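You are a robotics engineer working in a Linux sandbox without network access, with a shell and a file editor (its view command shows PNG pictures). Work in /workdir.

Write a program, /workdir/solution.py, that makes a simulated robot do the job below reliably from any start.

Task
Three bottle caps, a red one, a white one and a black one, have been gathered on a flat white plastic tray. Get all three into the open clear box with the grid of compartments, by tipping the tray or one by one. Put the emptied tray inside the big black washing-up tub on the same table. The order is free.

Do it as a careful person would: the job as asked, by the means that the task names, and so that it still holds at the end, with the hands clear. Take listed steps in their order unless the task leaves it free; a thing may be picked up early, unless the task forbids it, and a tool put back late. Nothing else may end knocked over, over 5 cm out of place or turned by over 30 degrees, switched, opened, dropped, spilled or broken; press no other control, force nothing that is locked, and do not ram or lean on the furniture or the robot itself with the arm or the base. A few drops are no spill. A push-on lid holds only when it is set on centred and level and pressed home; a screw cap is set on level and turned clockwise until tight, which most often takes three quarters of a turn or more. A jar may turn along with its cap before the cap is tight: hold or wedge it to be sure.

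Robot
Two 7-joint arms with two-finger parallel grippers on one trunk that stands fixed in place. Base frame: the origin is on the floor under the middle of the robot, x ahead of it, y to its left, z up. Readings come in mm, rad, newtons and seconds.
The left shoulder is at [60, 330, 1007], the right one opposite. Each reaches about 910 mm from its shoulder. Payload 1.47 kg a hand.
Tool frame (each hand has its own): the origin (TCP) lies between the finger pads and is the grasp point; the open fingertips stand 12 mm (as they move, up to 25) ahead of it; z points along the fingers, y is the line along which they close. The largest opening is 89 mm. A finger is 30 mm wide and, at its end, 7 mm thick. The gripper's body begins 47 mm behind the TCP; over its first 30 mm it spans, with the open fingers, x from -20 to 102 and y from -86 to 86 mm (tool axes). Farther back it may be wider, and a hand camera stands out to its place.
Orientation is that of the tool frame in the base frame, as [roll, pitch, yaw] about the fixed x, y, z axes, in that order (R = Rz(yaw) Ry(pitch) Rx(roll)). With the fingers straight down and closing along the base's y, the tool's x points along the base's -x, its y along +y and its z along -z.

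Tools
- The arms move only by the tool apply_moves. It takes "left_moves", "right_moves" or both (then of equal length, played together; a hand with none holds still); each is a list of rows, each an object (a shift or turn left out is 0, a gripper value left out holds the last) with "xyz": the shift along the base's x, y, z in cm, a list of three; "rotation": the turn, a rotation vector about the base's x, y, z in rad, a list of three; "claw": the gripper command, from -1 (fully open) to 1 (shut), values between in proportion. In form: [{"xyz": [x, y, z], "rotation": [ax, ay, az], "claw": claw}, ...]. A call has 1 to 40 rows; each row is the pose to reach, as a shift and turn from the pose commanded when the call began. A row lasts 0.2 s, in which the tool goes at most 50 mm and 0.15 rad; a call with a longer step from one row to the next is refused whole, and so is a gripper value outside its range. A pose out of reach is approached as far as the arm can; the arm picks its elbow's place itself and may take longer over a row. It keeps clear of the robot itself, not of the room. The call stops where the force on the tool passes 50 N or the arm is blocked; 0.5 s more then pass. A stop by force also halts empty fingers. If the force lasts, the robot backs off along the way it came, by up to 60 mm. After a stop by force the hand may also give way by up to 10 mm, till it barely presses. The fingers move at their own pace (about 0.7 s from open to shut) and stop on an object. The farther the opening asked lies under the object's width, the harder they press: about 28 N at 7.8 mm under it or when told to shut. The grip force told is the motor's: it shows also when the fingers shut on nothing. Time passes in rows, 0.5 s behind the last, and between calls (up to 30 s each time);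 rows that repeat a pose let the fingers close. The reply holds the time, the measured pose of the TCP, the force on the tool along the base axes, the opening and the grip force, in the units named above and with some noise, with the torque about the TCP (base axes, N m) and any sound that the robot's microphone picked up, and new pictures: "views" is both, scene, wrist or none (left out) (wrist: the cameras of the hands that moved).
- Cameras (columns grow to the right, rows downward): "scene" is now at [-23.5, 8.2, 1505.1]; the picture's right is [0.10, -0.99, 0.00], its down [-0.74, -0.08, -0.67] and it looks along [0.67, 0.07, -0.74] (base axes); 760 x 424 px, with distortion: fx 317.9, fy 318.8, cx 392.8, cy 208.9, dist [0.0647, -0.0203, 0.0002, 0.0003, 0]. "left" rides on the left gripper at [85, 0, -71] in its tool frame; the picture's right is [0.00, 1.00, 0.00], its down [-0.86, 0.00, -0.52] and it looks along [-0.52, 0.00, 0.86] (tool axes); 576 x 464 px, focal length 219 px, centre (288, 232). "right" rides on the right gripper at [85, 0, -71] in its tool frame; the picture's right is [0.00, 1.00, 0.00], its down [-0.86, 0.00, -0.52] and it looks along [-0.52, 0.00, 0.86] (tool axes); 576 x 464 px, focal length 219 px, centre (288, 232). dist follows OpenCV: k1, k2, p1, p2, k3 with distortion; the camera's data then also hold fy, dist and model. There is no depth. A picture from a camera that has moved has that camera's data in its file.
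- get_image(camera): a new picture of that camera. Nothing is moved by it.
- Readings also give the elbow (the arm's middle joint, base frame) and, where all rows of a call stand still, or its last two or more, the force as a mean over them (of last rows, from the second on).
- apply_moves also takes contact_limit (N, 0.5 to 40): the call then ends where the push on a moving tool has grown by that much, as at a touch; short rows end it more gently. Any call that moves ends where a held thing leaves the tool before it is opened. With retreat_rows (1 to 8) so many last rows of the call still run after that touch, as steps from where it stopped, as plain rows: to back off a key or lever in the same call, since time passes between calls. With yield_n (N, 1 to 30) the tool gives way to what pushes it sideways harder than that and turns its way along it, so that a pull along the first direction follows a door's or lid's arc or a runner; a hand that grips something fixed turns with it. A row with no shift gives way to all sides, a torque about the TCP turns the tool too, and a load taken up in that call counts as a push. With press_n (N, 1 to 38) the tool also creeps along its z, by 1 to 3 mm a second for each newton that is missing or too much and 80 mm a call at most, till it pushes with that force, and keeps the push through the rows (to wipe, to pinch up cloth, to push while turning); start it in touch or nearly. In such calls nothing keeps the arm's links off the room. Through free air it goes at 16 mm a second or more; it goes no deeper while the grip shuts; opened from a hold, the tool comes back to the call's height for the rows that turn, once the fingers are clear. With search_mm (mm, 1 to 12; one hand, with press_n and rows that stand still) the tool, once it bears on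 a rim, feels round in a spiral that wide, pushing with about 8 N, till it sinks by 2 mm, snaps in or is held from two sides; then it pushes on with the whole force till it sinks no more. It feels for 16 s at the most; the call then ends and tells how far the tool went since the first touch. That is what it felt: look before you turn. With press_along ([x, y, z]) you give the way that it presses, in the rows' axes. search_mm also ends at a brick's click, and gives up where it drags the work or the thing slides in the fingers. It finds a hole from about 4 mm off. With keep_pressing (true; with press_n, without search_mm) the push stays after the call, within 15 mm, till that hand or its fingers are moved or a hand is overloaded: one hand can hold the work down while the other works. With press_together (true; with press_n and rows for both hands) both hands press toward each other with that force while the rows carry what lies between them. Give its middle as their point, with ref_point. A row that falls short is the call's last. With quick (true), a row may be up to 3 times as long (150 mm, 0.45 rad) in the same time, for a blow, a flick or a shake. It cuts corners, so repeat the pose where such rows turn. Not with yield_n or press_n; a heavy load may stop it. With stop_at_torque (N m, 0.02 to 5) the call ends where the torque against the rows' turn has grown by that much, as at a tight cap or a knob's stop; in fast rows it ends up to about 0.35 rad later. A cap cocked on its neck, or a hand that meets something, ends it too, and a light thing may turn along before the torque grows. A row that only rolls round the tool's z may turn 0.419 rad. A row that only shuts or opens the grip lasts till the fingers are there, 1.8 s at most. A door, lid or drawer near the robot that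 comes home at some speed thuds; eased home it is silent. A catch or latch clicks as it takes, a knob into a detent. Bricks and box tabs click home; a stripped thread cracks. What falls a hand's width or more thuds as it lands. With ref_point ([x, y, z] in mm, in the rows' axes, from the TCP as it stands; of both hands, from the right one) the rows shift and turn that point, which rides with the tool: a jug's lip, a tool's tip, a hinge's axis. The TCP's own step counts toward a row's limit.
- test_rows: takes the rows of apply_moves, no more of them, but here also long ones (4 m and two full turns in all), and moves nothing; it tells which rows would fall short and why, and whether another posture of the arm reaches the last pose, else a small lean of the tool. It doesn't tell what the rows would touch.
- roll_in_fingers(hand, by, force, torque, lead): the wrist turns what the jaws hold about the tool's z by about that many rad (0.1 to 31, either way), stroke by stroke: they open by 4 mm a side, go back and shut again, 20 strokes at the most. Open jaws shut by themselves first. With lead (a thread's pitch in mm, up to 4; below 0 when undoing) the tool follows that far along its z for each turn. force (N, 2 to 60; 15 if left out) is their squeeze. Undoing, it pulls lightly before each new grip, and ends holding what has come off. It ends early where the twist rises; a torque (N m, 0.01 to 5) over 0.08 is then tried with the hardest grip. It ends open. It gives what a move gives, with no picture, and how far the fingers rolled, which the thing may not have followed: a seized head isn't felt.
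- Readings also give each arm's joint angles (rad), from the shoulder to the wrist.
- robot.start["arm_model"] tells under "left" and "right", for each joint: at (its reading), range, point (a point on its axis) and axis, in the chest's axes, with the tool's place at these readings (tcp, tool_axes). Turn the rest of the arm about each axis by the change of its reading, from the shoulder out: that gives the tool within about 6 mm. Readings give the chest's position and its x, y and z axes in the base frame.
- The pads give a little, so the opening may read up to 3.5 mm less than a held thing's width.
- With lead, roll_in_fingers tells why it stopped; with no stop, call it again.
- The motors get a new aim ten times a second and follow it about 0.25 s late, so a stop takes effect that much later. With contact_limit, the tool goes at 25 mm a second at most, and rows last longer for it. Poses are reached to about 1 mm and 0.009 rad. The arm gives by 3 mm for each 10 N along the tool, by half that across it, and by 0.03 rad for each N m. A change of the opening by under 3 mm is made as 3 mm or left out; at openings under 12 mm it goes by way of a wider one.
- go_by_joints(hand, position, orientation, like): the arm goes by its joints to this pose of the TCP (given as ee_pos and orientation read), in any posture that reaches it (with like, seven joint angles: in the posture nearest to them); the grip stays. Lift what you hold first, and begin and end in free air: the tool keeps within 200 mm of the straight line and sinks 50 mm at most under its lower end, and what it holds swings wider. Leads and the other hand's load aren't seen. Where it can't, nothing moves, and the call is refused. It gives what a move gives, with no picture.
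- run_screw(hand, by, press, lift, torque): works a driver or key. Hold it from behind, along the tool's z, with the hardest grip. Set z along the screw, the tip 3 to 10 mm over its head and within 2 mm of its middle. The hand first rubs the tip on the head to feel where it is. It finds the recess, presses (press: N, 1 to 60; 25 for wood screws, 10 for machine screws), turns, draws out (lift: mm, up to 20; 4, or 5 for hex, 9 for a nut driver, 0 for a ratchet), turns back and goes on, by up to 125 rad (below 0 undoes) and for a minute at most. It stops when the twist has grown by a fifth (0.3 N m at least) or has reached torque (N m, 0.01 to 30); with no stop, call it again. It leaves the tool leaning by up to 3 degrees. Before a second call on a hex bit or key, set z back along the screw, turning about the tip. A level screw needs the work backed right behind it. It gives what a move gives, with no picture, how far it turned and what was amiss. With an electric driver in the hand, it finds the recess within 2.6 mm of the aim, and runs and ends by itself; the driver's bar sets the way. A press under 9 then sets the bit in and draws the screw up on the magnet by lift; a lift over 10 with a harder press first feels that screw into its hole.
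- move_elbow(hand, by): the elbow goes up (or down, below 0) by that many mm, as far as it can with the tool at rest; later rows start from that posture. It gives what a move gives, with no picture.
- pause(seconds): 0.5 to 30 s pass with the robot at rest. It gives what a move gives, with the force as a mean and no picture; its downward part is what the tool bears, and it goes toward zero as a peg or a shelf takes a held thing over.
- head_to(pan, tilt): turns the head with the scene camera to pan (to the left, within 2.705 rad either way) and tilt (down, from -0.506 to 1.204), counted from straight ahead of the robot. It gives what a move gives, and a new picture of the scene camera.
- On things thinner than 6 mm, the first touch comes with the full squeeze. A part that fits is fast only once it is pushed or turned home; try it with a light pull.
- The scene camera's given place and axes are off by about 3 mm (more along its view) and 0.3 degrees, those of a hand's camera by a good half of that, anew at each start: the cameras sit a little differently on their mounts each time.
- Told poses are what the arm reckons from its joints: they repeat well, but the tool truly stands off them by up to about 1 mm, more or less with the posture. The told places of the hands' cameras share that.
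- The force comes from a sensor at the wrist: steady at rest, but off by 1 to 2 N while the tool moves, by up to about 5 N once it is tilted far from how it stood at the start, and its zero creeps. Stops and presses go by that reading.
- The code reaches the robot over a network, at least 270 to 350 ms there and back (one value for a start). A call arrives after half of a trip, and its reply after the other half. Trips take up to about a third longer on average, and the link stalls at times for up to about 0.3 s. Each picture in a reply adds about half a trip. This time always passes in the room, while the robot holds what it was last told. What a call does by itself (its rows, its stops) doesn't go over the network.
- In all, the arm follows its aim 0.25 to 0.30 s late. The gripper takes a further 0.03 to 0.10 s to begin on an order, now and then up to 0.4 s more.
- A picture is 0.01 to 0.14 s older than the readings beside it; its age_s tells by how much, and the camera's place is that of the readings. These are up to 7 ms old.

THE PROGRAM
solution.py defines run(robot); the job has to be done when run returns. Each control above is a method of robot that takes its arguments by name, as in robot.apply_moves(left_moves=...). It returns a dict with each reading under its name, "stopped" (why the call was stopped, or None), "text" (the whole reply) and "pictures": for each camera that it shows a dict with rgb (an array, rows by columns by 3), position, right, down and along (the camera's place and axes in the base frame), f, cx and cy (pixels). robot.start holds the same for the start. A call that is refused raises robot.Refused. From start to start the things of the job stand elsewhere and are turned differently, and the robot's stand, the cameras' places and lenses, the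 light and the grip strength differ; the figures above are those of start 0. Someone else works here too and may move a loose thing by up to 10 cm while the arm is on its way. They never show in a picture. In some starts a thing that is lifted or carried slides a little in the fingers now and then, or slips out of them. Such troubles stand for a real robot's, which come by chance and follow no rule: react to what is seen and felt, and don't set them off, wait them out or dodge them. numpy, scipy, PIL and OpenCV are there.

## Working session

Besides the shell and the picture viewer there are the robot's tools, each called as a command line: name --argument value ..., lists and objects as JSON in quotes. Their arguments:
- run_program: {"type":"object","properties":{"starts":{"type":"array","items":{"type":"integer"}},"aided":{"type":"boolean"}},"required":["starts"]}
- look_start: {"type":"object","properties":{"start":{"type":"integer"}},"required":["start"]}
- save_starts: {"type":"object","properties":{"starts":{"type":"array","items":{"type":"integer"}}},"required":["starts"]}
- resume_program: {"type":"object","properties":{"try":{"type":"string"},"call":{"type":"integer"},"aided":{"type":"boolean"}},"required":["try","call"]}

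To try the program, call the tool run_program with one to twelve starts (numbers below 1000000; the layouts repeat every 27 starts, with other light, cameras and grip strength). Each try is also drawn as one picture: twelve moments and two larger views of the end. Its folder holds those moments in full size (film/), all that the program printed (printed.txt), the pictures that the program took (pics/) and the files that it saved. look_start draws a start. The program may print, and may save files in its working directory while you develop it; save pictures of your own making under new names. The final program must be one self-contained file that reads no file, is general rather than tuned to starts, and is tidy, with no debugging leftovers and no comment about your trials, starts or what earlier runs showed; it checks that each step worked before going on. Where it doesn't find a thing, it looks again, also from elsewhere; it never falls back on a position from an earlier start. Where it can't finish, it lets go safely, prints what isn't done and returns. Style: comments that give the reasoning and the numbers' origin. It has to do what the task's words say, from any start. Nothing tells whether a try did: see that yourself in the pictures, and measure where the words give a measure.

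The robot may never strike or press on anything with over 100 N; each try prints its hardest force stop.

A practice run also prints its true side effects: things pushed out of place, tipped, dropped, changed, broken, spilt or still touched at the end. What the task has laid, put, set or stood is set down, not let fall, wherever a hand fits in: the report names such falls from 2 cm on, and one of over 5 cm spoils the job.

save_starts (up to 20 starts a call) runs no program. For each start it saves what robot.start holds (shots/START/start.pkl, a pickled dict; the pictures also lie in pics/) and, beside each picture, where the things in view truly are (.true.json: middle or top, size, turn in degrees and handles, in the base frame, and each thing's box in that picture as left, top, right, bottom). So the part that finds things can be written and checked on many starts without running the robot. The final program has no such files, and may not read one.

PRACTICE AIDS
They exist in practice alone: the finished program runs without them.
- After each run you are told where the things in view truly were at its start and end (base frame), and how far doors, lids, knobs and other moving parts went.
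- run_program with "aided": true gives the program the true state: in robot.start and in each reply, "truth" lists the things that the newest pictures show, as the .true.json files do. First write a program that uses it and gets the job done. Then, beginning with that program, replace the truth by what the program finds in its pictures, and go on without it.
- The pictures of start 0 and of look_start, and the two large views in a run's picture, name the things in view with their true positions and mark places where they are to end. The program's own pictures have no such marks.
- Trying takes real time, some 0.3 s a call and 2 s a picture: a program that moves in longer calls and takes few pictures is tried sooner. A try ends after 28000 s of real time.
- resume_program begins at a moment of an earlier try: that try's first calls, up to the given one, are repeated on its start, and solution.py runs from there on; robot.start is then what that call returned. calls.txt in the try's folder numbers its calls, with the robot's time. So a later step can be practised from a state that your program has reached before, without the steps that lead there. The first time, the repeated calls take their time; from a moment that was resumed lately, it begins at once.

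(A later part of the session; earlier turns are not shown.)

View /workdir/runs/035_start199/film.png

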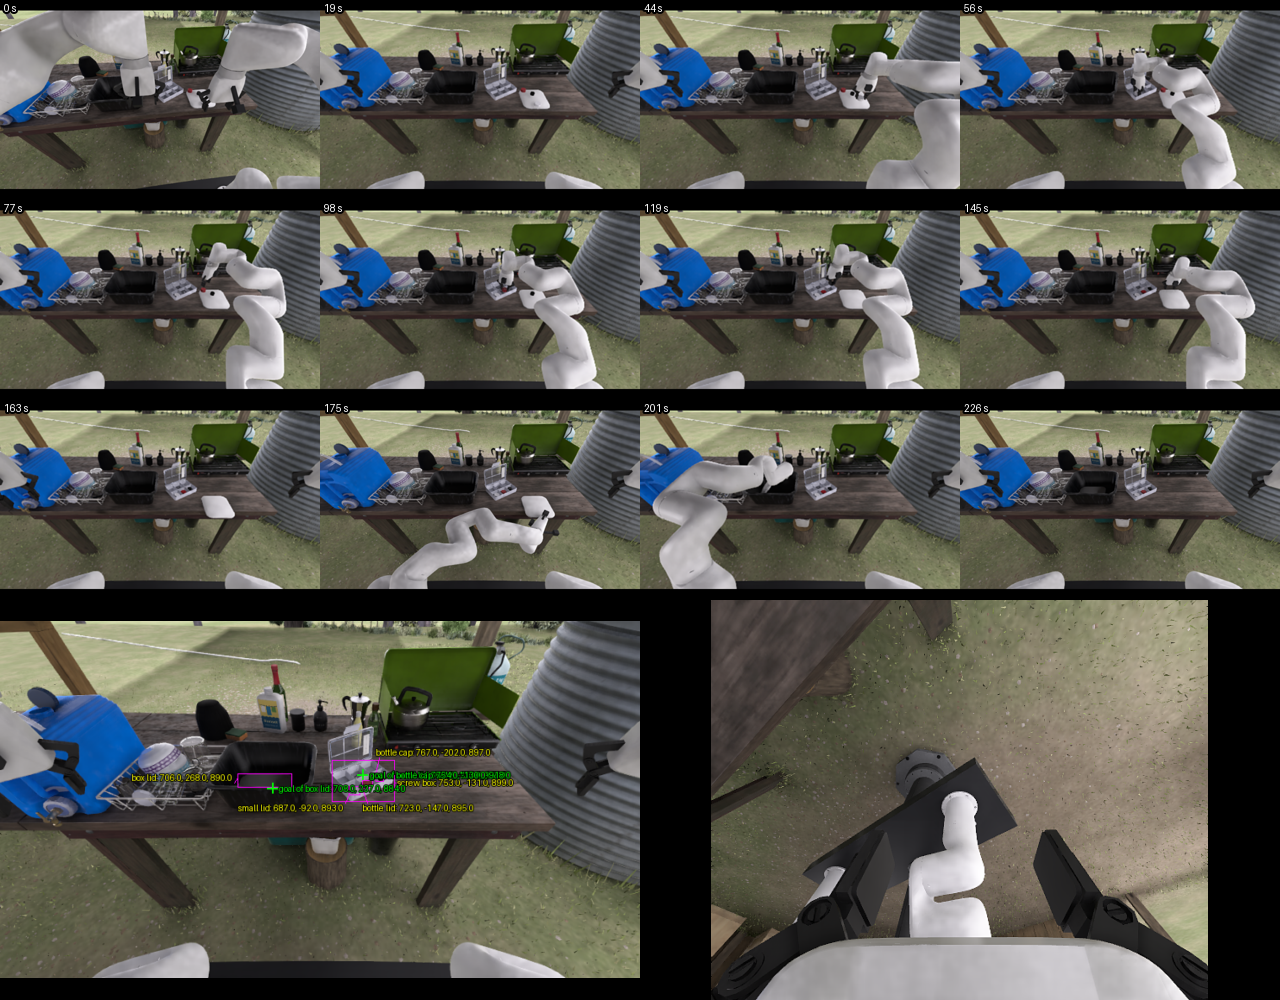

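run_program --starts '[219,227,228,229,230,231,232,233,234,235,236,237]'

```text
start 219: the program ran to its end; ended at 233 s after 107 calls; force stops 0; side effects: none; picture: runs/036_start219/film.png
truly, at the start (base frame, mm): bottle lid middle [583.0, -207.0, 902.0], turned 57.0 degrees; screw box middle [699.0, 6.0, 899.0], turned -90.0 degrees; small lid middle [559.0, -304.0, 900.0], turned -43.0 degrees; bottle cap middle [650.0, -270.0, 902.0], turned -90.0 degrees; box lid middle [610.0, -270.0, 886.0], turned -90.0 degrees; washing-up tub middle [658.0, 337.0, 947.0], turned -91.0 degrees; screw box latch middle [791.0, 7.0, 1085.0], turned to 62.0 degrees (shut 0.0, open 100.0)
truly, at the end (base frame, mm): bottle lid middle [662.0, 12.0, 896.0], turned -124.0 degrees; screw box middle [699.0, 6.0, 899.0], turned -90.0 degrees; small lid middle [664.0, -63.0, 894.0], turned 43.0 degrees; bottle cap middle [670.0, 71.0, 896.0], turned -83.0 degrees; box lid middle [658.0, 371.0, 890.0], turned 0.0 degrees; wash tub top [661.0, 341.0, 884.0], turned -91.0 degrees
truly, parts that move: screw box latch turns from 0 (shut) to 100 (open) degrees: 62 at the start, 62 to 62 on the way, 62 at the end; screw box lid turns from 0 (shut) to 100 (open) degrees: 96 at the start, 96 to 96 on the way, 96 at the end; left stove knob turns from 0 (shut) to 160 (open) degrees: 0 at the start, 0 to 0 on the way, 0 at the end; right stove knob turns from 0 (shut) to 160 (open) degrees: 0 at the start, 0 to 0 on the way, 0 at the end
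Done: the caps are in the box, the tray is in the tub.

start 227: the program ran to its end; ended at 270 s after 135 calls; force stops 0; side effects: none; picture: runs/036_start227/film.png
truly, at the start (base frame, mm): bottle lid middle [508.0, -363.0, 902.0], turned 55.0 degrees; screw box middle [674.0, -194.0, 899.0], turned 98.0 degrees; small lid middle [569.0, -481.0, 900.0], turned 22.0 degrees; bottle cap middle [600.0, -420.0, 902.0], turned -90.0 degrees; box lid middle [560.0, -420.0, 886.0], turned -90.0 degrees; wash tub top [608.0, 187.0, 884.0], turned -91.0 degrees; screw box latch middle [583.0, -206.0, 1085.0], turned to 62.0 degrees (shut 0.0, open 100.0); screw box lid middle [585.0, -206.0, 991.0], turned to 96.0 degrees (shut 0.0, open 100.0); washing-up tub middle [608.0, 187.0, 947.0], turned -91.0 degrees
truly, at the end (base frame, mm): bottle lid middle [709.0, -186.0, 897.0], turned 71.0 degrees; screw box middle [674.0, -194.0, 899.0], turned 98.0 degrees; small lid middle [717.0, -260.0, 893.0], turned 48.0 degrees; bottle cap middle [695.0, -135.0, 902.0], turned -53.0 degrees; box lid middle [610.0, 230.0, 890.0], turned -1.0 degrees; wash tub top [614.0, 201.0, 884.0], turned -92.0 degrees; jar lid middle [505.0, 606.0, 928.0], turned -90.0 degrees; glass jar middle [555.0, 534.0, 928.0], turned -77.0 degrees; short jar middle [539.0, 606.0, 927.0], turned -90.0 degrees; drinking glass middle [534.0, 668.0, 938.0], turned -95.0 degrees; small jar middle [599.0, 463.0, 936.0], turned -80.0 degrees; screw box latch middle [583.0, -206.0, 1085.0], turned to 62.0 degrees (shut 0.0, open 100.0); jar spatula middle [573.0, 438.0, 898.0], turned -66.0 degrees
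truly, parts that move: screw box latch turns from 0 (shut) to 100 (open) degrees: 62 at the start, 62 to 62 on the way, 62 at the end; screw box lid turns from 0 (shut) to 100 (open) degrees: 96 at the start, 96 to 96 on the way, 96 at the end; left stove knob turns from 0 (shut) to 160 (open) degrees: 0 at the start, 0 to 0 on the way, 0 at the end; igniter button slides from 0 (shut) to 5 (open) mm: -0 at the start, -0 to -0 on the way, -0 at the end; right stove knob turns from 0 (shut) to 160 (open) degrees: 0 at the start, 0 to 0 on the way, 0 at the end; left wind shield turns from 0 (shut) to 100 (open) degrees: 92 at the start, 92 to 92 on the way, 92 at the end
something is under the fingers
Done: the caps are in the box, the tray is in the tub.

start 228: the program ran to its end; ended at 238 s after 121 calls; force stops 0; side effects: none; picture: runs/036_start228/film.png
truly, at the start (base frame, mm): bottle lid middle [638.0, -329.0, 902.0], turned -104.0 degrees; screw box middle [745.0, -121.0, 899.0], turned -123.0 degrees; small lid middle [640.0, -431.0, 900.0], turned 54.0 degrees; bottle cap middle [750.0, -370.0, 902.0], turned -90.0 degrees; box lid middle [710.0, -370.0, 886.0], turned -90.0 degrees
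truly, at the end (base frame, mm): bottle lid middle [717.0, -102.0, 896.0], turned -60.0 degrees; screw box middle [745.0, -121.0, 899.0], turned -123.0 degrees; small lid middle [675.0, -169.0, 895.0], turned 115.0 degrees; bottle cap middle [758.0, -51.0, 896.0], turned -35.0 degrees; box lid middle [754.0, 267.0, 890.0], turned -1.0 degrees; wash tub top [758.0, 237.0, 884.0], turned -91.0 degrees
truly, parts that move: screw box latch turns from 0 (shut) to 100 (open) degrees: 62 at the start, 62 to 62 on the way, 62 at the end; screw box lid turns from 0 (shut) to 100 (open) degrees: 96 at the start, 96 to 96 on the way, 96 at the end; left stove knob turns from 0 (shut) to 160 (open) degrees: 0 at the start, 0 to 0 on the way, 0 at the end; igniter button slides from 0 (shut) to 5 (open) mm: -0 at the start, -0 to -0 on the way, -0 at the end; right stove knob turns from 0 (shut) to 160 (open) degrees: 0 at the start, 0 to 0 on the way, 0 at the end
the black cap is not seen in its compartment
Done: the caps are in the box, the tray is in the tub.

start 229: the program ran to its end; ended at 215 s after 106 calls; force stops 0; side effects: none; picture: runs/036_start229/film.png
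truly, at the start (base frame, mm): bottle lid middle [681.0, -350.0, 902.0], turned 138.0 degrees; screw box middle [779.0, -191.0, 899.0], turned 27.0 degrees; small lid middle [627.0, -486.0, 900.0], turned 147.0 degrees; bottle cap middle [700.0, -420.0, 902.0], turned -90.0 degrees; box lid middle [660.0, -420.0, 886.0], turned -90.0 degrees; screw box latch middle [738.0, -109.0, 1085.0], turned to 62.0 degrees (shut 0.0, open 100.0)
truly, at the end (base frame, mm): bottle lid middle [788.0, -222.0, 896.0], turned 159.0 degrees; screw box middle [779.0, -191.0, 899.0], turned 27.0 degrees; small lid middle [730.0, -251.0, 893.0], turned -171.0 degrees; bottle cap middle [853.0, -187.0, 898.0], turned -70.0 degrees; box lid middle [707.0, 226.0, 890.0], turned -1.0 degrees; wash tub top [711.0, 197.0, 884.0], turned -91.0 degrees; jar lid middle [605.0, 606.0, 928.0], turned -90.0 degrees
truly, parts that move: screw box latch turns from 0 (shut) to 100 (open) degrees: 62 at the start, 62 to 62 on the way, 62 at the end; screw box lid turns from 0 (shut) to 100 (open) degrees: 96 at the start, 96 to 96 on the way, 96 at the end; left stove knob turns from 0 (shut) to 160 (open) degrees: 0 at the start, 0 to 0 on the way, 0 at the end; igniter button slides from 0 (shut) to 5 (open) mm: -0 at the start, -0 to -0 on the way, -0 at the end; right stove knob turns from 0 (shut) to 160 (open) degrees: 0 at the start, 0 to 0 on the way, 0 at the end; left wind shield turns from 0 (shut) to 100 (open) degrees: 92 at the start, 92 to 92 on the way, 92 at the end
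Done: the caps are in the box, the tray is in the tub.

start 230: the program ran to its end; ended at 265 s after 127 calls; force stops 0; side effects: none; picture: runs/036_start230/film.png
truly, at the start (base frame, mm): bottle lid middle [679.0, -248.0, 902.0], turned 121.0 degrees; screw box middle [677.0, -64.0, 899.0], turned -155.0 degrees; small lid middle [656.0, -387.0, 900.0], turned 109.0 degrees; bottle cap middle [700.0, -320.0, 902.0], turned -90.0 degrees; box lid middle [660.0, -320.0, 886.0], turned -90.0 degrees; screw box latch middle [716.0, -147.0, 1085.0], turned to 62.0 degrees (shut 0.0, open 100.0); screw box lid middle [715.0, -146.0, 991.0], turned to 96.0 degrees (shut 0.0, open 100.0)
truly, at the end (base frame, mm): bottle lid middle [662.0, -34.0, 896.0], turned 166.0 degrees; screw box middle [677.0, -64.0, 899.0], turned -155.0 degrees; small lid middle [598.0, -59.0, 893.0], turned 143.0 degrees; bottle cap middle [725.0, -15.0, 896.0], turned -83.0 degrees; box lid middle [709.0, 321.0, 890.0], turned 3.0 degrees; wash tub top [708.0, 287.0, 884.0], turned -91.0 degrees
truly, parts that move: screw box latch turns from 0 (shut) to 100 (open) degrees: 62 at the start, 62 to 62 on the way, 62 at the end; screw box lid turns from 0 (shut) to 100 (open) degrees: 96 at the start, 96 to 96 on the way, 96 at the end; left stove knob turns from 0 (shut) to 160 (open) degrees: 0 at the start, 0 to 0 on the way, 0 at the end; igniter button slides from 0 (shut) to 5 (open) mm: -0 at the start, -0 to -0 on the way, -0 at the end; right stove knob turns from 0 (shut) to 160 (open) degrees: 0 at the start, 0 to 0 on the way, 0 at the end
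Done: the caps are in the box, the tray is in the tub.

start 231: the program ran to its end; ended at 266 s after 128 calls; force stops 0; side effects: none; picture: runs/036_start231/film.png
truly, at the start (base frame, mm): bottle lid middle [718.0, -391.0, 902.0], turned -139.0 degrees; screw box middle [763.0, -90.0, 899.0], turned 34.0 degrees; small lid middle [611.0, -380.0, 900.0], turned -88.0 degrees; bottle cap middle [700.0, -320.0, 902.0], turned -90.0 degrees; box lid middle [660.0, -320.0, 886.0], turned -90.0 degrees; screw box latch middle [712.0, -14.0, 1085.0], turned to 62.0 degrees (shut 0.0, open 100.0)
truly, at the end (base frame, mm): bottle lid middle [770.0, -124.0, 896.0], turned -125.0 degrees; screw box middle [763.0, -90.0, 899.0], turned 34.0 degrees; small lid middle [723.0, -143.0, 894.0], turned -70.0 degrees; bottle cap middle [689.0, -105.0, 894.0], turned 127.0 degrees; box lid middle [709.0, 321.0, 890.0], turned 3.0 degrees; wash tub top [708.0, 287.0, 884.0], turned -91.0 degrees
truly, parts that move: screw box latch turns from 0 (shut) to 100 (open) degrees: 62 at the start, 62 to 62 on the way, 62 at the end; screw box lid turns from 0 (shut) to 100 (open) degrees: 96 at the start, 96 to 96 on the way, 96 at the end; left stove knob turns from 0 (shut) to 160 (open) degrees: 0 at the start, 0 to 0 on the way, 0 at the end; igniter button slides from 0 (shut) to 5 (open) mm: -0 at the start, -0 to -0 on the way, -0 at the end; right stove knob turns from 0 (shut) to 160 (open) degrees: 0 at the start, 0 to 0 on the way, 0 at the end; left wind shield turns from 0 (shut) to 100 (open) degrees: 92 at the start, 92 to 92 on the way, 92 at the end
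the black cap is not where it was
the black cap is not seen in its compartment
Done: the caps are in the box, the tray is in the tub.

start 232: the program ran to its end; ended at 240 s after 121 calls; force stops 0; side effects: none; picture: runs/036_start232/film.png
truly, at the start (base frame, mm): bottle lid middle [509.0, -417.0, 902.0], turned 135.0 degrees; screw box middle [615.0, -91.0, 899.0], turned -9.0 degrees; small lid middle [606.0, -303.0, 900.0], turned -44.0 degrees; bottle cap middle [600.0, -370.0, 902.0], turned -90.0 degrees; box lid middle [560.0, -370.0, 886.0], turned -90.0 degrees; wash tub top [608.0, 237.0, 884.0], turned -91.0 degrees; screw box latch middle [629.0, -1.0, 1085.0], turned to 62.0 degrees (shut 0.0, open 100.0); screw box lid middle [629.0, -2.0, 991.0], turned to 96.0 degrees (shut 0.0, open 100.0); wood screw middle [536.0, -106.0, 887.0], turned 60.0 degrees; wood screw middle [541.0, -122.0, 887.0], turned 102.0 degrees; wood screw middle [531.0, -134.0, 887.0], turned 57.0 degrees; washing-up tub middle [608.0, 237.0, 947.0], turned -91.0 degrees
truly, at the end (base frame, mm): bottle lid middle [605.0, -135.0, 899.0], turned 127.0 degrees; screw box middle [615.0, -91.0, 899.0], turned -9.0 degrees; small lid middle [678.0, -138.0, 893.0], turned -96.0 degrees; bottle cap middle [546.0, -110.0, 896.0], turned -91.0 degrees; box lid middle [606.0, 269.0, 890.0], turned 0.0 degrees; wash tub top [609.0, 240.0, 884.0], turned -91.0 degrees; jar lid middle [505.0, 656.0, 928.0], turned -90.0 degrees; glass jar middle [555.0, 584.0, 928.0], turned -77.0 degrees; small jar middle [599.0, 513.0, 936.0], turned -80.0 degrees; short jar middle [539.0, 656.0, 927.0], turned -90.0 degrees; jar spatula middle [573.0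, 488.0, 898.0], turned -66.0 degrees; drinking glass middle [534.0, 718.0, 938.0], turned -95.0 degrees
truly, parts that move: screw box latch turns from 0 (shut) to 100 (open) degrees: 62 at the start, 62 to 62 on the way, 62 at the end; screw box lid turns from 0 (shut) to 100 (open) degrees: 96 at the start, 96 to 96 on the way, 96 at the end; igniter button slides from 0 (shut) to 5 (open) mm: -0 at the start, -0 to -0 on the way, -0 at the end; left stove knob turns from 0 (shut) to 160 (open) degrees: 0 at the start, 0 to 0 on the way, 0 at the end; right stove knob turns from 0 (shut) to 160 (open) degrees: 0 at the start, 0 to 0 on the way, 0 at the end
the right hand did not get there (stopped in row 5 (right hand): the held thing left the tool; the commanded pose is now the measured one)
Done: the caps are in the box, the tray is in the tub.

start 233: the program ran to its end; ended at 210 s after 106 calls; force stops 0; side effects: none; picture: runs/036_start233/film.png
truly, at the start (base frame, mm): bottle lid middle [539.0, -329.0, 902.0], turned 41.0 degrees; screw box middle [688.0, -167.0, 899.0], turned -7.0 degrees; small lid middle [594.0, -433.0, 900.0], turned -97.0 degrees; bottle cap middle [650.0, -370.0, 902.0], turned -90.0 degrees; box lid middle [610.0, -370.0, 886.0], turned -90.0 degrees; screw box latch middle [698.0, -76.0, 1085.0], turned to 62.0 degrees (shut 0.0, open 100.0); screw box lid middle [698.0, -77.0, 991.0], turned to 96.0 degrees (shut 0.0, open 100.0)
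truly, at the end (base frame, mm): bottle lid middle [607.0, -187.0, 896.0], turned 28.0 degrees; screw box middle [688.0, -167.0, 899.0], turned -6.0 degrees; small lid middle [695.0, -195.0, 895.0], turned -96.0 degrees; bottle cap middle [759.0, -217.0, 896.0], turned -13.0 degrees; box lid middle [660.0, 272.0, 890.0], turned 2.0 degrees; wash tub top [660.0, 239.0, 884.0], turned -91.0 degrees; jar lid middle [555.0, 656.0, 928.0], turned -90.0 degrees
truly, parts that move: screw box latch turns from 0 (shut) to 100 (open) degrees: 62 at the start, 62 to 62 on the way, 62 at the end; screw box lid turns from 0 (shut) to 100 (open) degrees: 96 at the start, 96 to 96 on the way, 96 at the end; left stove knob turns from 0 (shut) to 160 (open) degrees: 0 at the start, 0 to 0 on the way, 0 at the end; igniter button slides from 0 (shut) to 5 (open) mm: -0 at the start, -0 to -0 on the way, -0 at the end; right stove knob turns from 0 (shut) to 160 (open) degrees: 0 at the start, 0 to 0 on the way, 0 at the end; left wind shield turns from 0 (shut) to 100 (open) degrees: 92 at the start, 92 to 92 on the way, 92 at the end
Done: the caps are in the box, the tray is in the tub.

start 234: the program ran to its end; ended at 214 s after 109 calls; force stops 0; side effects: none; picture: runs/036_start234/film.png
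truly, at the start (base frame, mm): bottle lid middle [696.0, -444.0, 902.0], turned -78.0 degrees; screw box middle [710.0, -109.0, 899.0], turned 35.0 degrees; small lid middle [707.0, -305.0, 900.0], turned 154.0 degrees; bottle cap middle [700.0, -370.0, 902.0], turned -90.0 degrees; box lid middle [660.0, -370.0, 886.0], turned -90.0 degrees; screw box latch middle [658.0, -34.0, 1085.0], turned to 62.0 degrees (shut 0.0, open 100.0); screw box lid middle [659.0, -35.0, 991.0], turned to 96.0 degrees (shut 0.0, open 100.0)
truly, at the end (base frame, mm): bottle lid middle [733.0, -147.0, 899.0], turned -61.0 degrees; screw box middle [710.0, -109.0, 899.0], turned 35.0 degrees; small lid middle [665.0, -178.0, 894.0], turned 109.0 degrees; bottle cap middle [773.0, -102.0, 903.0], turned -82.0 degrees; box lid middle [708.0, 271.0, 890.0], turned 0.0 degrees; wash tub top [711.0, 240.0, 884.0], turned -91.0 degrees
truly, parts that move: screw box latch turns from 0 (shut) to 100 (open) degrees: 62 at the start, 62 to 62 on the way, 62 at the end; screw box lid turns from 0 (shut) to 100 (open) degrees: 96 at the start, 96 to 96 on the way, 96 at the end; left stove knob turns from 0 (shut) to 160 (open) degrees: 0 at the start, 0 to 0 on the way, 0 at the end; igniter button slides from 0 (shut) to 5 (open) mm: -0 at the start, -0 to -0 on the way, -0 at the end; right stove knob turns from 0 (shut) to 160 (open) degrees: 0 at the start, 0 to 0 on the way, 0 at the end; left wind shield turns from 0 (shut) to 100 (open) degrees: 92 at the start, 92 to 92 on the way, 92 at the end
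Done: the caps are in the box, the tray is in the tub.

start 235: the program ran to its end; ended at 291 s after 143 calls; force stops 0; side effects: none; picture: runs/036_start235/film.png
truly, at the start (base frame, mm): bottle lid middle [676.0, -365.0, 902.0], turned -101.0 degrees; screw box middle [719.0, -180.0, 899.0], turned -166.0 degrees; small lid middle [614.0, -432.0, 900.0], turned -22.0 degrees; bottle cap middle [700.0, -420.0, 902.0], turned -90.0 degrees; box lid middle [660.0, -420.0, 886.0], turned -90.0 degrees; screw box latch middle [741.0, -269.0, 1085.0], turned to 62.0 degrees (shut 0.0, open 100.0); screw box lid middle [741.0, -267.0, 991.0], turned to 96.0 degrees (shut 0.0, open 100.0)
truly, at the end (base frame, mm): bottle lid middle [705.0, -145.0, 895.0], turned 112.0 degrees; screw box middle [719.0, -180.0, 899.0], turned -166.0 degrees; small lid middle [632.0, -171.0, 895.0], turned -2.0 degrees; bottle cap middle [772.0, -139.0, 896.0], turned -67.0 degrees; box lid middle [706.0, 222.0, 890.0], turned 1.0 degrees; wash tub top [709.0, 192.0, 884.0], turned -91.0 degrees; jar lid middle [605.0, 606.0, 928.0], turned -90.0 degrees
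truly, parts that move: screw box latch turns from 0 (shut) to 100 (open) degrees: 62 at the start, 62 to 62 on the way, 62 at the end; screw box lid turns from 0 (shut) to 100 (open) degrees: 96 at the start, 96 to 96 on the way, 96 at the end; left stove knob turns from 0 (shut) to 160 (open) degrees: 0 at the start, 0 to 0 on the way, 0 at the end; igniter button slides from 0 (shut) to 5 (open) mm: -0 at the start, -0 to -0 on the way, -0 at the end; right stove knob turns from 0 (shut) to 160 (open) degrees: 0 at the start, 0 to 0 on the way, 0 at the end
Done: the caps are in the box, the tray is in the tub.

start 236: the program ran to its end; ended at 219 s after 109 calls; force stops 0; side effects: none; picture: runs/036_start236/film.png
truly, at the start (base frame, mm): bottle lid middle [599.0, -340.0, 902.0], turned 41.0 degrees; screw box middle [623.0, -37.0, 899.0], turned 75.0 degrees; small lid middle [732.0, -251.0, 900.0], turned -155.0 degrees; bottle cap middle [700.0, -320.0, 902.0], turned -90.0 degrees; box lid middle [660.0, -320.0, 886.0], turned -90.0 degrees; screw box latch middle [534.0, -14.0, 1085.0], turned to 62.0 degrees (shut 0.0, open 100.0); screw box lid middle [536.0, -14.0, 991.0], turned to 96.0 degrees (shut 0.0, open 100.0); washing-up tub middle [708.0, 287.0, 947.0], turned -91.0 degrees
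truly, at the end (base frame, mm): bottle lid middle [661.0, -46.0, 895.0], turned 27.0 degrees; screw box middle [623.0, -37.0, 899.0], turned 75.0 degrees; small lid middle [633.0, -118.0, 893.0], turned -68.0 degrees; bottle cap middle [657.0, 37.0, 901.0], turned 105.0 degrees; box lid middle [704.0, 316.0, 890.0], turned 0.0 degrees; wash tub top [708.0, 287.0, 884.0], turned -91.0 degrees
truly, parts that move: screw box latch turns from 0 (shut) to 100 (open) degrees: 62 at the start, 62 to 62 on the way, 62 at the end; screw box lid turns from 0 (shut) to 100 (open) degrees: 96 at the start, 96 to 96 on the way, 96 at the end; left stove knob turns from 0 (shut) to 160 (open) degrees: 0 at the start, 0 to 0 on the way, 0 at the end; igniter button slides from 0 (shut) to 5 (open) mm: -0 at the start, -0 to -0 on the way, -0 at the end; right stove knob turns from 0 (shut) to 160 (open) degrees: 0 at the start, 0 to 0 on the way, 0 at the end
Done: the caps are in the box, the tray is in the tub.

start 237: the program ran to its end; ended at 281 s after 133 calls; force stops 0; side effects: none; picture: runs/036_start237/film.png
truly, at the start (base frame, mm): bottle lid middle [657.0, -234.0, 902.0], turned -169.0 degrees; screw box middle [772.0, 31.0, 899.0], turned -165.0 degrees; small lid middle [662.0, -325.0, 900.0], turned -14.0 degrees; bottle cap middle [750.0, -270.0, 902.0], turned -90.0 degrees; box lid middle [710.0, -270.0, 886.0], turned -90.0 degrees
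truly, at the end (base frame, mm): bottle lid middle [764.0, 64.0, 896.0], turned -135.0 degrees; screw box middle [772.0, 31.0, 899.0], turned -165.0 degrees; small lid middle [691.0, 34.0, 895.0], turned -12.0 degrees; bottle cap middle [710.0, -25.0, 896.0], turned -52.0 degrees; box lid middle [760.0, 378.0, 890.0], turned 1.0 degrees; wash tub top [760.0, 346.0, 884.0], turned -92.0 degrees
truly, parts that move: screw box latch turns from 0 (shut) to 100 (open) degrees: 62 at the start, 62 to 62 on the way, 62 at the end; screw box lid turns from 0 (shut) to 100 (open) degrees: 96 at the start, 96 to 96 on the way, 96 at the end; left stove knob turns from 0 (shut) to 160 (open) degrees: 0 at the start, 0 to 0 on the way, 0 at the end; right stove knob turns from 0 (shut) to 160 (open) degrees: 0 at the start, 0 to 0 on the way, 0 at the end; igniter button slides from 0 (shut) to 5 (open) mm: -0 at the start, -0 to -0 on the way, -0 at the end
the red cap is not where it was
Done: the caps are in the box, the tray is in the tub.
```

```bash
cd /workdir && sed -n 1,420p solution.py
```

```text
"""Puts three bottle caps from a tray into a compartment box, then the tray into a tub.

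The right hand takes the caps one by one and brings each into a compartment of its own.
The tray is too flat and too wide to be gripped where it lies, so the right hand slides
it part way over the table's edge. There the left hand takes it by its faces, carries
it over the table and lets it down in the tub. Each step looks before it acts and
checks afterwards; after a setback the hands are made safe and the robot looks again.
"""
import heapq
from dataclasses import dataclass, replace
from itertools import compress, product

import cv2
import numpy as np
from scipy.spatial import cKDTree
from scipy.spatial.transform import Rotation

# ----------------------------------------------------------------------------
# The things, by their measured sizes. Lengths are in mm, angles in rad.
# ----------------------------------------------------------------------------
TRAY_HALF = np.array([102.0, 92.0])     # 204 x 184
TRAY_CORNER, TRAY_THICK = 43.0, 12.0
BOX_HALF = np.array([107.5, 72.5])      # its lid is hinged on the +y side
BOX_CORNER, BOX_HIGH = 8.0, 38.0
CELLS = np.array([[u, v] for v in (-35.5, 35.0) for u in (-70.0, 0.0, 70.0)])    # its compartments
CELL_HALF, CELL_HIGH = 33.5, 35.0
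LID_LEAN, LID_LONG, LID_THICK = np.radians(6), 147.0, 12.0
HINGE = np.array([0.0, 74.5, 39.0])
LATCH_HALF = np.array([37.0, 19.0])     # a flap on the lid's free edge
TUB_HALF = np.array([148.5, 180.0])     # outside of the rim
TUB_MOUTH = np.array([136.0, 166.5])    # inside of the rim
TUB_FOOT = np.array([107.0, 137.0])     # the flat part of its floor
TUB_CORNER, TUB_HIGH, TUB_FLOOR = 50.0, 135.0, 4.0
CAPS = {"white": (46.0, 16.0), "red": (42.0, 20.0), "black": (32.0, 20.0)}  # across, high
TABLE_GUESS = 880.0     # height of the table top, till it is felt
FREE_STRIP = 430.0      # the stove and the bottles begin this far behind the table's edge
MOVED = 110.0           # someone may move a loose thing by 100

# ----------------------------------------------------------------------------
# The robot, from its description and its arm model.
# ----------------------------------------------------------------------------
SHOULDER = {"left": np.array([60.0, 330.0, 1007.0]), "right": np.array([60.0, -330.0, 1007.0])}
UPPER_ARM, FOREARM = 297.7, 351.2
FOREARM_KINK = 0.2225                   # between the elbow-wrist line and the axis of joint 5
WRIST_BACK, WRIST_ASIDE = 247.0, 76.0   # joint 6 from the TCP: back along the tool, then across
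FOLDED, STRETCH = 260.0, 634.0          # shoulder to joint 6; a straight arm is 15 mm longer
LINK_RADIUS = 44.0                      # of the wrist and the forearm's underside
ROLL_LIMIT = 2.8                        # joint 7 ends at 3.05
CAMERA_AT = np.array([85.0, 0.0, -71.0])    # in the tool's frame
OPEN = 89.0
RIGHT_SHOULDER_BLOCK = (np.array([60.0, -330.0, 900.0]), np.eye(3), np.array([75.0, 75.0, 200.0]))
UP = np.array([0.0, 0.0, 1.0])
FINGERS_DOWN = np.diag([1.0, -1.0, -1.0])   # camera on the far side: joint 7 in mid-range


def turn(vector):
    return Rotation.from_rotvec(vector).as_matrix()


def about_z(angle):
    return turn(UP * angle)


def unit(v):
    return v / np.maximum(np.linalg.norm(v, axis=-1, keepdims=True), 1e-9)


def wrap(angle, period=2 * np.pi):
    return (angle + period / 2) % period - period / 2


def hand_down(yaw, tilt=0.0):
    """Fingers down, camera toward `yaw`, fingertips tilted that way; the pads stay upright."""
    return about_z(yaw) @ turn([0.0, -tilt, 0.0]) @ FINGERS_DOWN


def tip_ahead(width):
    """How far the fingertips stand ahead of the TCP: they swing forward as they close."""
    return float(np.interp(width, [0, 12, 32, 49, 70, 89], [25, 25, 24, 22, 18, 12]))


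@dataclass(frozen=True)
class Place:
    """Where a thing stands: the middle of its foot and its turn about the vertical."""
    x: float
    y: float
    z: float
    yaw: float = 0.0

    @property
    def origin(self):
        return np.array([self.x, self.y, self.z])

    @property
    def axes(self):
        return about_z(self.yaw)

    def to_base(self, local):
        return self.origin + np.asarray(local, float) @ self.axes.T

    def to_local(self, points):
        return (np.asarray(points, float) - self.origin) @ self.axes

    def shifted(self, by):
        return Place(*(self.origin + by), self.yaw)

    def apart(self, other):
        return float(np.hypot(self.x - other.x, self.y - other.y))


def outline(half, corner, count):
    """Points round a rectangle with rounded corners, evenly spaced, and their outward normals."""
    angle = (np.arange(240) + 0.5) * 2 * np.pi / 240
    normal = np.c_[np.cos(angle), np.sin(angle)]
    dense = np.sign(normal) * (half - corner) + corner * normal
    dense, angle = np.vstack([dense, dense[:1]]), np.r_[angle, angle[0] + 2 * np.pi]
    run = np.r_[0, np.cumsum(np.linalg.norm(np.diff(dense, axis=0), axis=1))]
    at = (np.arange(count) + 0.5) * run[-1] / count
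    x, y, a = (np.interp(at, run, v) for v in (dense[:, 0], dense[:, 1], angle))
    return np.c_[x, y, 0 * x], np.c_[np.cos(a), np.sin(a), 0 * a]


# ----------------------------------------------------------------------------
# Keeping clear. The robot avoids only itself, so the hand and forearm are
# modelled as balls (x, y, z, radius) and the room as blocks.
# ----------------------------------------------------------------------------
def finger_balls(width):
    tip = tip_ahead(width)
    balls = []
    for side in (-1, 1):
        balls += [(x, side * (width / 2 + 3.5), tip - 3.5, 3.5) for x in (-12, 0, 12)]
        balls += [(x, side * (width / 2 + 6), tip - back, 6)
                  for x in (-9.5, 9.5) for back in (16, 28, 40)]
    return np.array(balls)


def body_balls(width):
    """The hand behind its fingers, as outlined in side views from the other hand's camera."""
    tip = tip_ahead(width)
    balls = [(90, 0, -83, 22), (62, 0, -106, 12),           # camera and its stalk
             (-42, 0, -92, 20), (-42, 0, -108, 20),         # cable block opposite to it
             (0, -45, -163, 10)]                            # plug on the flange
    balls += [(0, 0, z, 41) for z in (-140, -170, -200)]
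    balls += [(2, y, z, 30) for y in (-23, 0, 23) for z in (-77, -100, -125)]
    for side in (-1, 1):
        root = np.array([0, side * (width / 2 + 8), tip - 45])
        knee = np.array([0, side * (44 + 0.375 * width), -37 - 0.32 * width])
        balls += [(*(root + k * (knee - root)), 11) for k in (0, 0.33, 0.67, 1)]
        balls += [(x, side * 42, -58, 11) for x in (-12, 18)]
    return np.array(balls)


def hand_balls(width):
    return np.vstack([finger_balls(width), body_balls(width)])


def sight_balls(width):
    """What hides things from the hand's own camera: fingers, linkage and the body's front."""
    tip = tip_ahead(width)
    balls = [(x, side * (width / 2 + 4 + 0.08 * back), tip - back, 5 + 0.08 * back)
             for side in (-1, 1) for x in (-11, -4, 4, 11) for back in np.arange(3, 50, 6)]
    for side in (-1, 1):
        root = np.array([0, side * (width / 2 + 8), tip - 45])
        knee = np.array([0, side * (44 + 0.375 * width), -37 - 0.32 * width])
        balls += [(*(root + k * (knee - root) + [x, 0, 0]), 12) for k in np.linspace(0, 1, 8) for x in (-8, 8)]
    balls += [(22, y, -58 - back, 14) for y in range(-50, 51, 10) for back in (0, 12)]
    return np.array(balls)


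def posture(hand, p, R):
    """For tool poses (n x 3, n x 3 x 3), with the elbow up: the middles of balls for wrist and
    forearm, the turn of joint 7, and the reach that is left (below 0 where the arm can't get).
    Joint 6 lies off the tool's axis, toward the forearm, so it and the elbow are found by turns."""
    shoulder, z = SHOULDER[hand], R[:, :, 2]
    flange = p - WRIST_BACK * z
    forearm = unit(flange - shoulder)
    for _ in range(4):
        bend = np.sum(forearm * z, axis=1, keepdims=True)
        aside = -unit(forearm - bend * z)
        wrist = flange + WRIST_ASIDE * aside
        span = np.linalg.norm(wrist - shoulder, axis=1, keepdims=True)
        out = (wrist - shoulder) / span
        over = unit(UP - out * out[:, 2:])
        along = np.clip((span ** 2 + UPPER_ARM ** 2 - FOREARM ** 2) / (2 * span), 0, UPPER_ARM)
        elbow = shoulder + along * out + np.sqrt(UPPER_ARM ** 2 - along ** 2) * over
        line = unit(wrist - elbow)
        forearm = np.cos(FOREARM_KINK) * line + np.sin(FOREARM_KINK) * np.cross(
            np.cross(over, out), line)
    roll = np.arccos(np.clip(-np.sum(aside * R[:, :, 0], axis=1), -1, 1))
    reach = np.minimum.reduce([STRETCH - span[:, 0], span[:, 0] - FOLDED,     # angles scaled to mm
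                               100 * (ROLL_LIMIT - roll), 500 * (0.95 - bend[:, 0])])
    hinge = np.cross(z, aside)
    centres = [flange + 12 * z, flange + 30 * z + 35 * aside, wrist + 45 * hinge, wrist - 45 * hinge]
    centres += [wrist + k * (elbow - wrist) for k in np.linspace(0, 1, 7)]
    return np.stack(centres, axis=1), roll, reach


def roll_of(hand, p, R):
    return posture(hand, p, R)[1]


def block(place, centre, half, lean=0.0):
    return place.to_base(centre), place.axes @ turn([-lean, 0.0, 0.0]), np.array(half, float)


def lid_blocks(box):
    """The open lid, and the latch that stands up from its free edge."""
    slope = turn([-LID_LEAN, 0.0, 0.0])
    return [block(box, HINGE + slope @ [0, LID_THICK / 2, LID_LONG / 2],
                  [BOX_HALF[0] + 1, LID_THICK / 2 + 2, LID_LONG / 2 + 2], LID_LEAN),
            block(box, HINGE + slope @ [0, -1, LID_LONG + LATCH_HALF[1]], [LATCH_HALF[0], 12, LATCH_HALF[1]])]


def upright_block(place, half, high):
    return block(place, [0, 0, high / 2], [*half, high / 2])


def gaps(hand, p, R, balls, blocks):
    """A row for each pose: the reach that is left, then the arm's gap to each block."""
    links, _, reach = posture(hand, p, R)
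    centres = np.concatenate([p[:, None] + balls[:, :3] @ R.transpose(0, 2, 1), links], axis=1)
    radii = np.r_[balls[:, 3], np.full(links.shape[1], LINK_RADIUS)]
    columns = [reach]
    for middle, axes, half in blocks:
        beyond = np.abs((centres - middle) @ axes) - half
        distance = np.linalg.norm(np.maximum(beyond, 0), axis=2) + np.minimum(beyond.max(axis=2), 0)
        columns.append((distance - radii).min(axis=1))
    return np.stack(columns, axis=1)


def clearance(hand, p, R, balls, blocks):
    """The least gap between the arm and the blocks at each pose; -1000 where it can't get."""
    table = gaps(hand, p, R, balls, blocks)
    return np.where(table[:, 0] > 0, table[:, 1:].min(axis=1, initial=1000), -1000.0)


def between(a, b, share):
    """Poses on the straight way from pose a to pose b."""
    share = np.asarray(share, float)[:, None]
    swing = Rotation.from_matrix(b[1] @ a[1].T).as_rotvec()
    return a[0] + share * (b[0] - a[0]), turn(share * swing) @ a[1]


def way_length(a, b):
    """Shift or turn, whichever takes longer; a row allows 333 mm of shift for 1 rad of turn."""
    angle = np.arccos(np.clip((np.sum(a[1] * b[1]) - 1) / 2, -1, 1))
    return max(np.linalg.norm(b[0] - a[0]), 333 * angle)


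def route(hand, start, goal, balls, blocks, margin, allowed=None, seed=0):
    """A clear way from start to goal as a list of poses, or None. If the straight way is
    blocked, poses are drawn round it, each is joined to its neighbours, and the shortest chain
    of clear joins is taken. Where an end is closer to a block than `margin`, the way may be
    so near that end, too, but only to that block. `allowed` is a further test for the poses."""
    ends = [(p, gaps(hand, p[None], R[None], balls, blocks)) for p, R in (start, goal)]
    wanted = np.r_[0, np.full(len(blocks), margin)]
    if ends[1][1].min() < -12:      # well out of reach, or inside something
        return None

    def free(p, R):
        need = np.minimum(*(gap - 1.5 + 0.1 * np.linalg.norm(p - end, axis=1)[:, None] for end, gap in ends))
        roomy = np.all(gaps(hand, p, R, balls, blocks) >= np.minimum(need, wanted), axis=1)
        return roomy & allowed(p, R) if allowed else roomy

    def clear(a, b):
        return free(*between(a, b, np.linspace(0, 1, int(way_length(a, b) / 15) + 2)[1:])).all()

    if clear(start, goal):
        return [goal]
    draw = np.random.default_rng(seed)
    p, R = between(start, goal, np.clip(draw.uniform(-0.3, 1.3, 5000), 0, 1))
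    spread = draw.uniform(0.05, 1, (len(p), 1))
    p = p + spread * draw.uniform([-300, -220, -40], [180, 220, 280], p.shape)
    R = turn(spread * draw.normal(0, [0.25, 0.25, 0.6], p.shape)) @ R
    stops = [start, goal] + list(compress(zip(p, R), free(p, R)))[:1200]
    # Two turns that differ by 1 rad lie 1.4 apart as matrices; it counts as 333 mm.
    spots = np.array([np.r_[p, 235 * R.ravel()] for p, R in stops])
    neighbours = cKDTree(spots).query(spots, min(24, len(stops)))
    came_from, queue = {}, [(0.0, 0.0, 0, 0)]
    while queue and 1 not in came_from:     # A*; a join is tested only when its turn comes
        _, length, here, before = heapq.heappop(queue)
        if here in came_from or (here and not clear(stops[before], stops[here])):
            continue
        came_from[here] = before
        left = np.linalg.norm(spots - spots[1], axis=1)
        for apart, there in [*zip(neighbours[0][here], neighbours[1][here]), (left[here], 1)]:
            if there not in came_from:
                heapq.heappush(queue, (length + apart + 1.5 * left[there], length + apart, there, here))
    if 1 not in came_from:
        return None
    chain = [1]
    while chain[0]:
        chain.insert(0, came_from[chain[0]])
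    way = []
    while len(chain) > 1:       # skip every stop that can be skipped
        far = next(k for k in range(len(chain) - 1, 0, -1) if k == 1 or clear(stops[chain[0]], stops[chain[k]]))
        chain = chain[far:]
        way.append(stops[chain[0]])
    return way


# ----------------------------------------------------------------------------
# Seeing. There is no depth, but every thing has a known shape and stands on a
# known plane. So its outline is projected into the picture for many places,
# and the place wins at which the picture's edges run along that outline.
# ----------------------------------------------------------------------------
class View:
    """A picture with its camera. `hidden` are balls that block the sight, such as the fingers;
    `shift` corrects the camera's told place."""

    def __init__(self, picture, hidden=(), shift=0.0):
        self.picture = picture
        self.eye = np.array(picture["position"], float) + shift
        self.axes = np.c_[picture["right"], picture["down"], picture["along"]]
        # Logarithms turn exposure and shade into offsets; the 8 drowns the grain in the dark.
        red, green, blue = np.log(picture["rgb"].astype(np.float32) + 8).transpose(2, 0, 1)
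        light = (red + green + blue) / 3
        self.layers = {"light": light, "dark": -light, "red": red - (green + blue) / 2,
                       "green": green - (red + blue) / 2,
                       # Faint, sharp edges, magnified and rid of soft shadows.
                       "crisp": 12 * (light - cv2.GaussianBlur(light, (0, 0), 3))}
        self.white = np.percentile(light, 93)       # the hand's white body fills a tenth of its picture
        self.open = np.zeros(light.shape, np.float32)
        self.open[3:-3, 3:-3] = 1
        for ball in hidden:
            depth = (ball[:3] - self.eye) @ self.axes[:, 2]
            if depth > ball[3]:
                middle = tuple(int(v) for v in self.pixels(ball[:3]))
                cv2.circle(self.open, middle, int(picture["f"] * ball[3] / depth) + 3, 0, -1)
        self.slopes = {}

    def pixels(self, points):
        x, y, depth = np.moveaxis((points - self.eye) @ self.axes, -1, 0)
        x, y = x / np.maximum(depth, 1), y / np.maximum(depth, 1)
        k1, k2, p1, p2, k3 = self.picture.get("dist", np.zeros(5))
        r = np.minimum(x * x + y * y, 3)    # far outside the picture the lens model folds back
        gain = 1 + r * (k1 + r * (k2 + r * k3))
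        x, y = (x * gain + 2 * p1 * x * y + p2 * (r + 2 * x * x),
                y * gain + 2 * p2 * x * y + p1 * (r + 2 * y * y))
        f = self.picture["f"]
        return np.clip(np.stack([self.picture["cx"] + f * x,
                                 self.picture["cy"] + self.picture.get("fy", f) * y], -1), -9999, 9999)

    @staticmethod
    def read(image, pixels):
        flat = pixels.reshape(-1, 2).astype(np.float32)
        rows = np.resize(flat, (len(flat) // 512 + 1, 512, 2))      # remap takes no long rows
        values = cv2.remap(image, rows, None, cv2.INTER_LINEAR).reshape(-1, *image.shape[2:])
        return values[:len(flat)].reshape(pixels.shape[:-1] + image.shape[2:])

    def shows(self, points):
        return self.read(self.open, self.pixels(points)) > 0.9

    def level(self, layer, points):
        """A layer's value at points; nan where they are hidden."""
        return np.where(self.shows(points), self.read(self.layers[layer], self.pixels(points)), np.nan)

    def slope(self, layer, blur):
        """The layer's gradient, scaled so that a sharp step of 1 gives 1."""
        if (layer, blur) not in self.slopes:
            down, right = np.gradient(cv2.GaussianBlur(self.layers[layer], (0, 0), blur))
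            self.slopes[layer, blur] = np.dstack([right, down]) * np.float32(2.5 * blur)
        return self.slopes[layer, blur]

    def blur_for(self, step, point):
        """The blur, in pixels, that lets a search in steps of `step` mm miss nothing."""
        size = 0.6 * step * self.picture["f"] / np.linalg.norm(point - self.eye)
        return 2.0 ** np.round(np.log2(max(size, 1)))


def slab(half, corner, high, count, origin=(0, 0, 0), axes=np.eye(3), foot=None, without=None):
    """The upper and the lower rim of a slab with rounded corners, as rows of (point, way along
    the rim, normal of the face, normal of the side). `without` is a side to leave out."""
    top, normal = outline(np.array(half, float), corner, count)
    base = top if foot is None else top * [*(foot / half), 1]
    side = unit(normal * high - UP * np.sum((top - base) * normal, axis=1, keepdims=True))
    rims = np.concatenate([np.stack([points, np.cross(face, normal), face + 0 * normal, side], axis=1)
                           for points, face in ((top + UP * high, UP), (base, -UP))])
    if without is not None:
        rims = rims[rims[:, 3] @ without < 0.9]
    rims = rims @ axes.T
    rims[:, 0] += origin
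    return rims


def sight_through(eye, points, middle, axes, half):
    """Where lines of sight enter and leave a block, as shares of the way from the eye to the
    points. A line that misses the block leaves before it enters."""
    eye, sight = (eye - middle) @ axes, (points - eye) @ axes + 1e-6
    near, far = (-half - eye) / sight, (half - eye) / sight
    return np.minimum(near, far).max(axis=-1), np.maximum(near, far).min(axis=-1)


@dataclass(frozen=True)
class Shape:
    rims: np.ndarray
    layer: str              # it stands out from its surroundings in this layer
    period: float           # the turn after which it looks the same; 0 if it is round
    least: float            # the mean agreement that it takes to be believed
    parts: tuple = ()       # blocks just inside its parts; where these overlap, rims show no step

    @property
    def radius(self):
        return np.linalg.norm(self.rims[:, 0, :2], axis=1).max()

    def agreement(self, view, places, blur, faint=0.12, parts=()):
        """For places (n x 4), how well the picture's edges follow the outline: the sum over its
        points of -1 to 1, the number of points that show, and the number it has. Edges with
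        a step under `faint` count for less; points before or behind `parts` do not count."""
        points, along, face, side = self.rims.transpose(1, 0, 2)
        axes = turn(places[:, 3:] * UP)
        eye = np.einsum("ni,nij->nj", view.eye - places[:, :3], axes)
        # A rim lies on the outline where just one of the two surfaces that meet in it shows.
        sense = (np.sign(eye @ face.T - np.sum(face * points, axis=1))
                 - np.sign(eye @ side.T - np.sum(side * points, axis=1))) / 2
        which, k = np.nonzero(sense)
        for part in parts:
            misses = np.greater(*sight_through(eye[which], points[k], *part))
            which, k = which[misses], k[misses]
        at = places[which, :3] + np.einsum("nij,nj->ni", axes[which], points[k])
```

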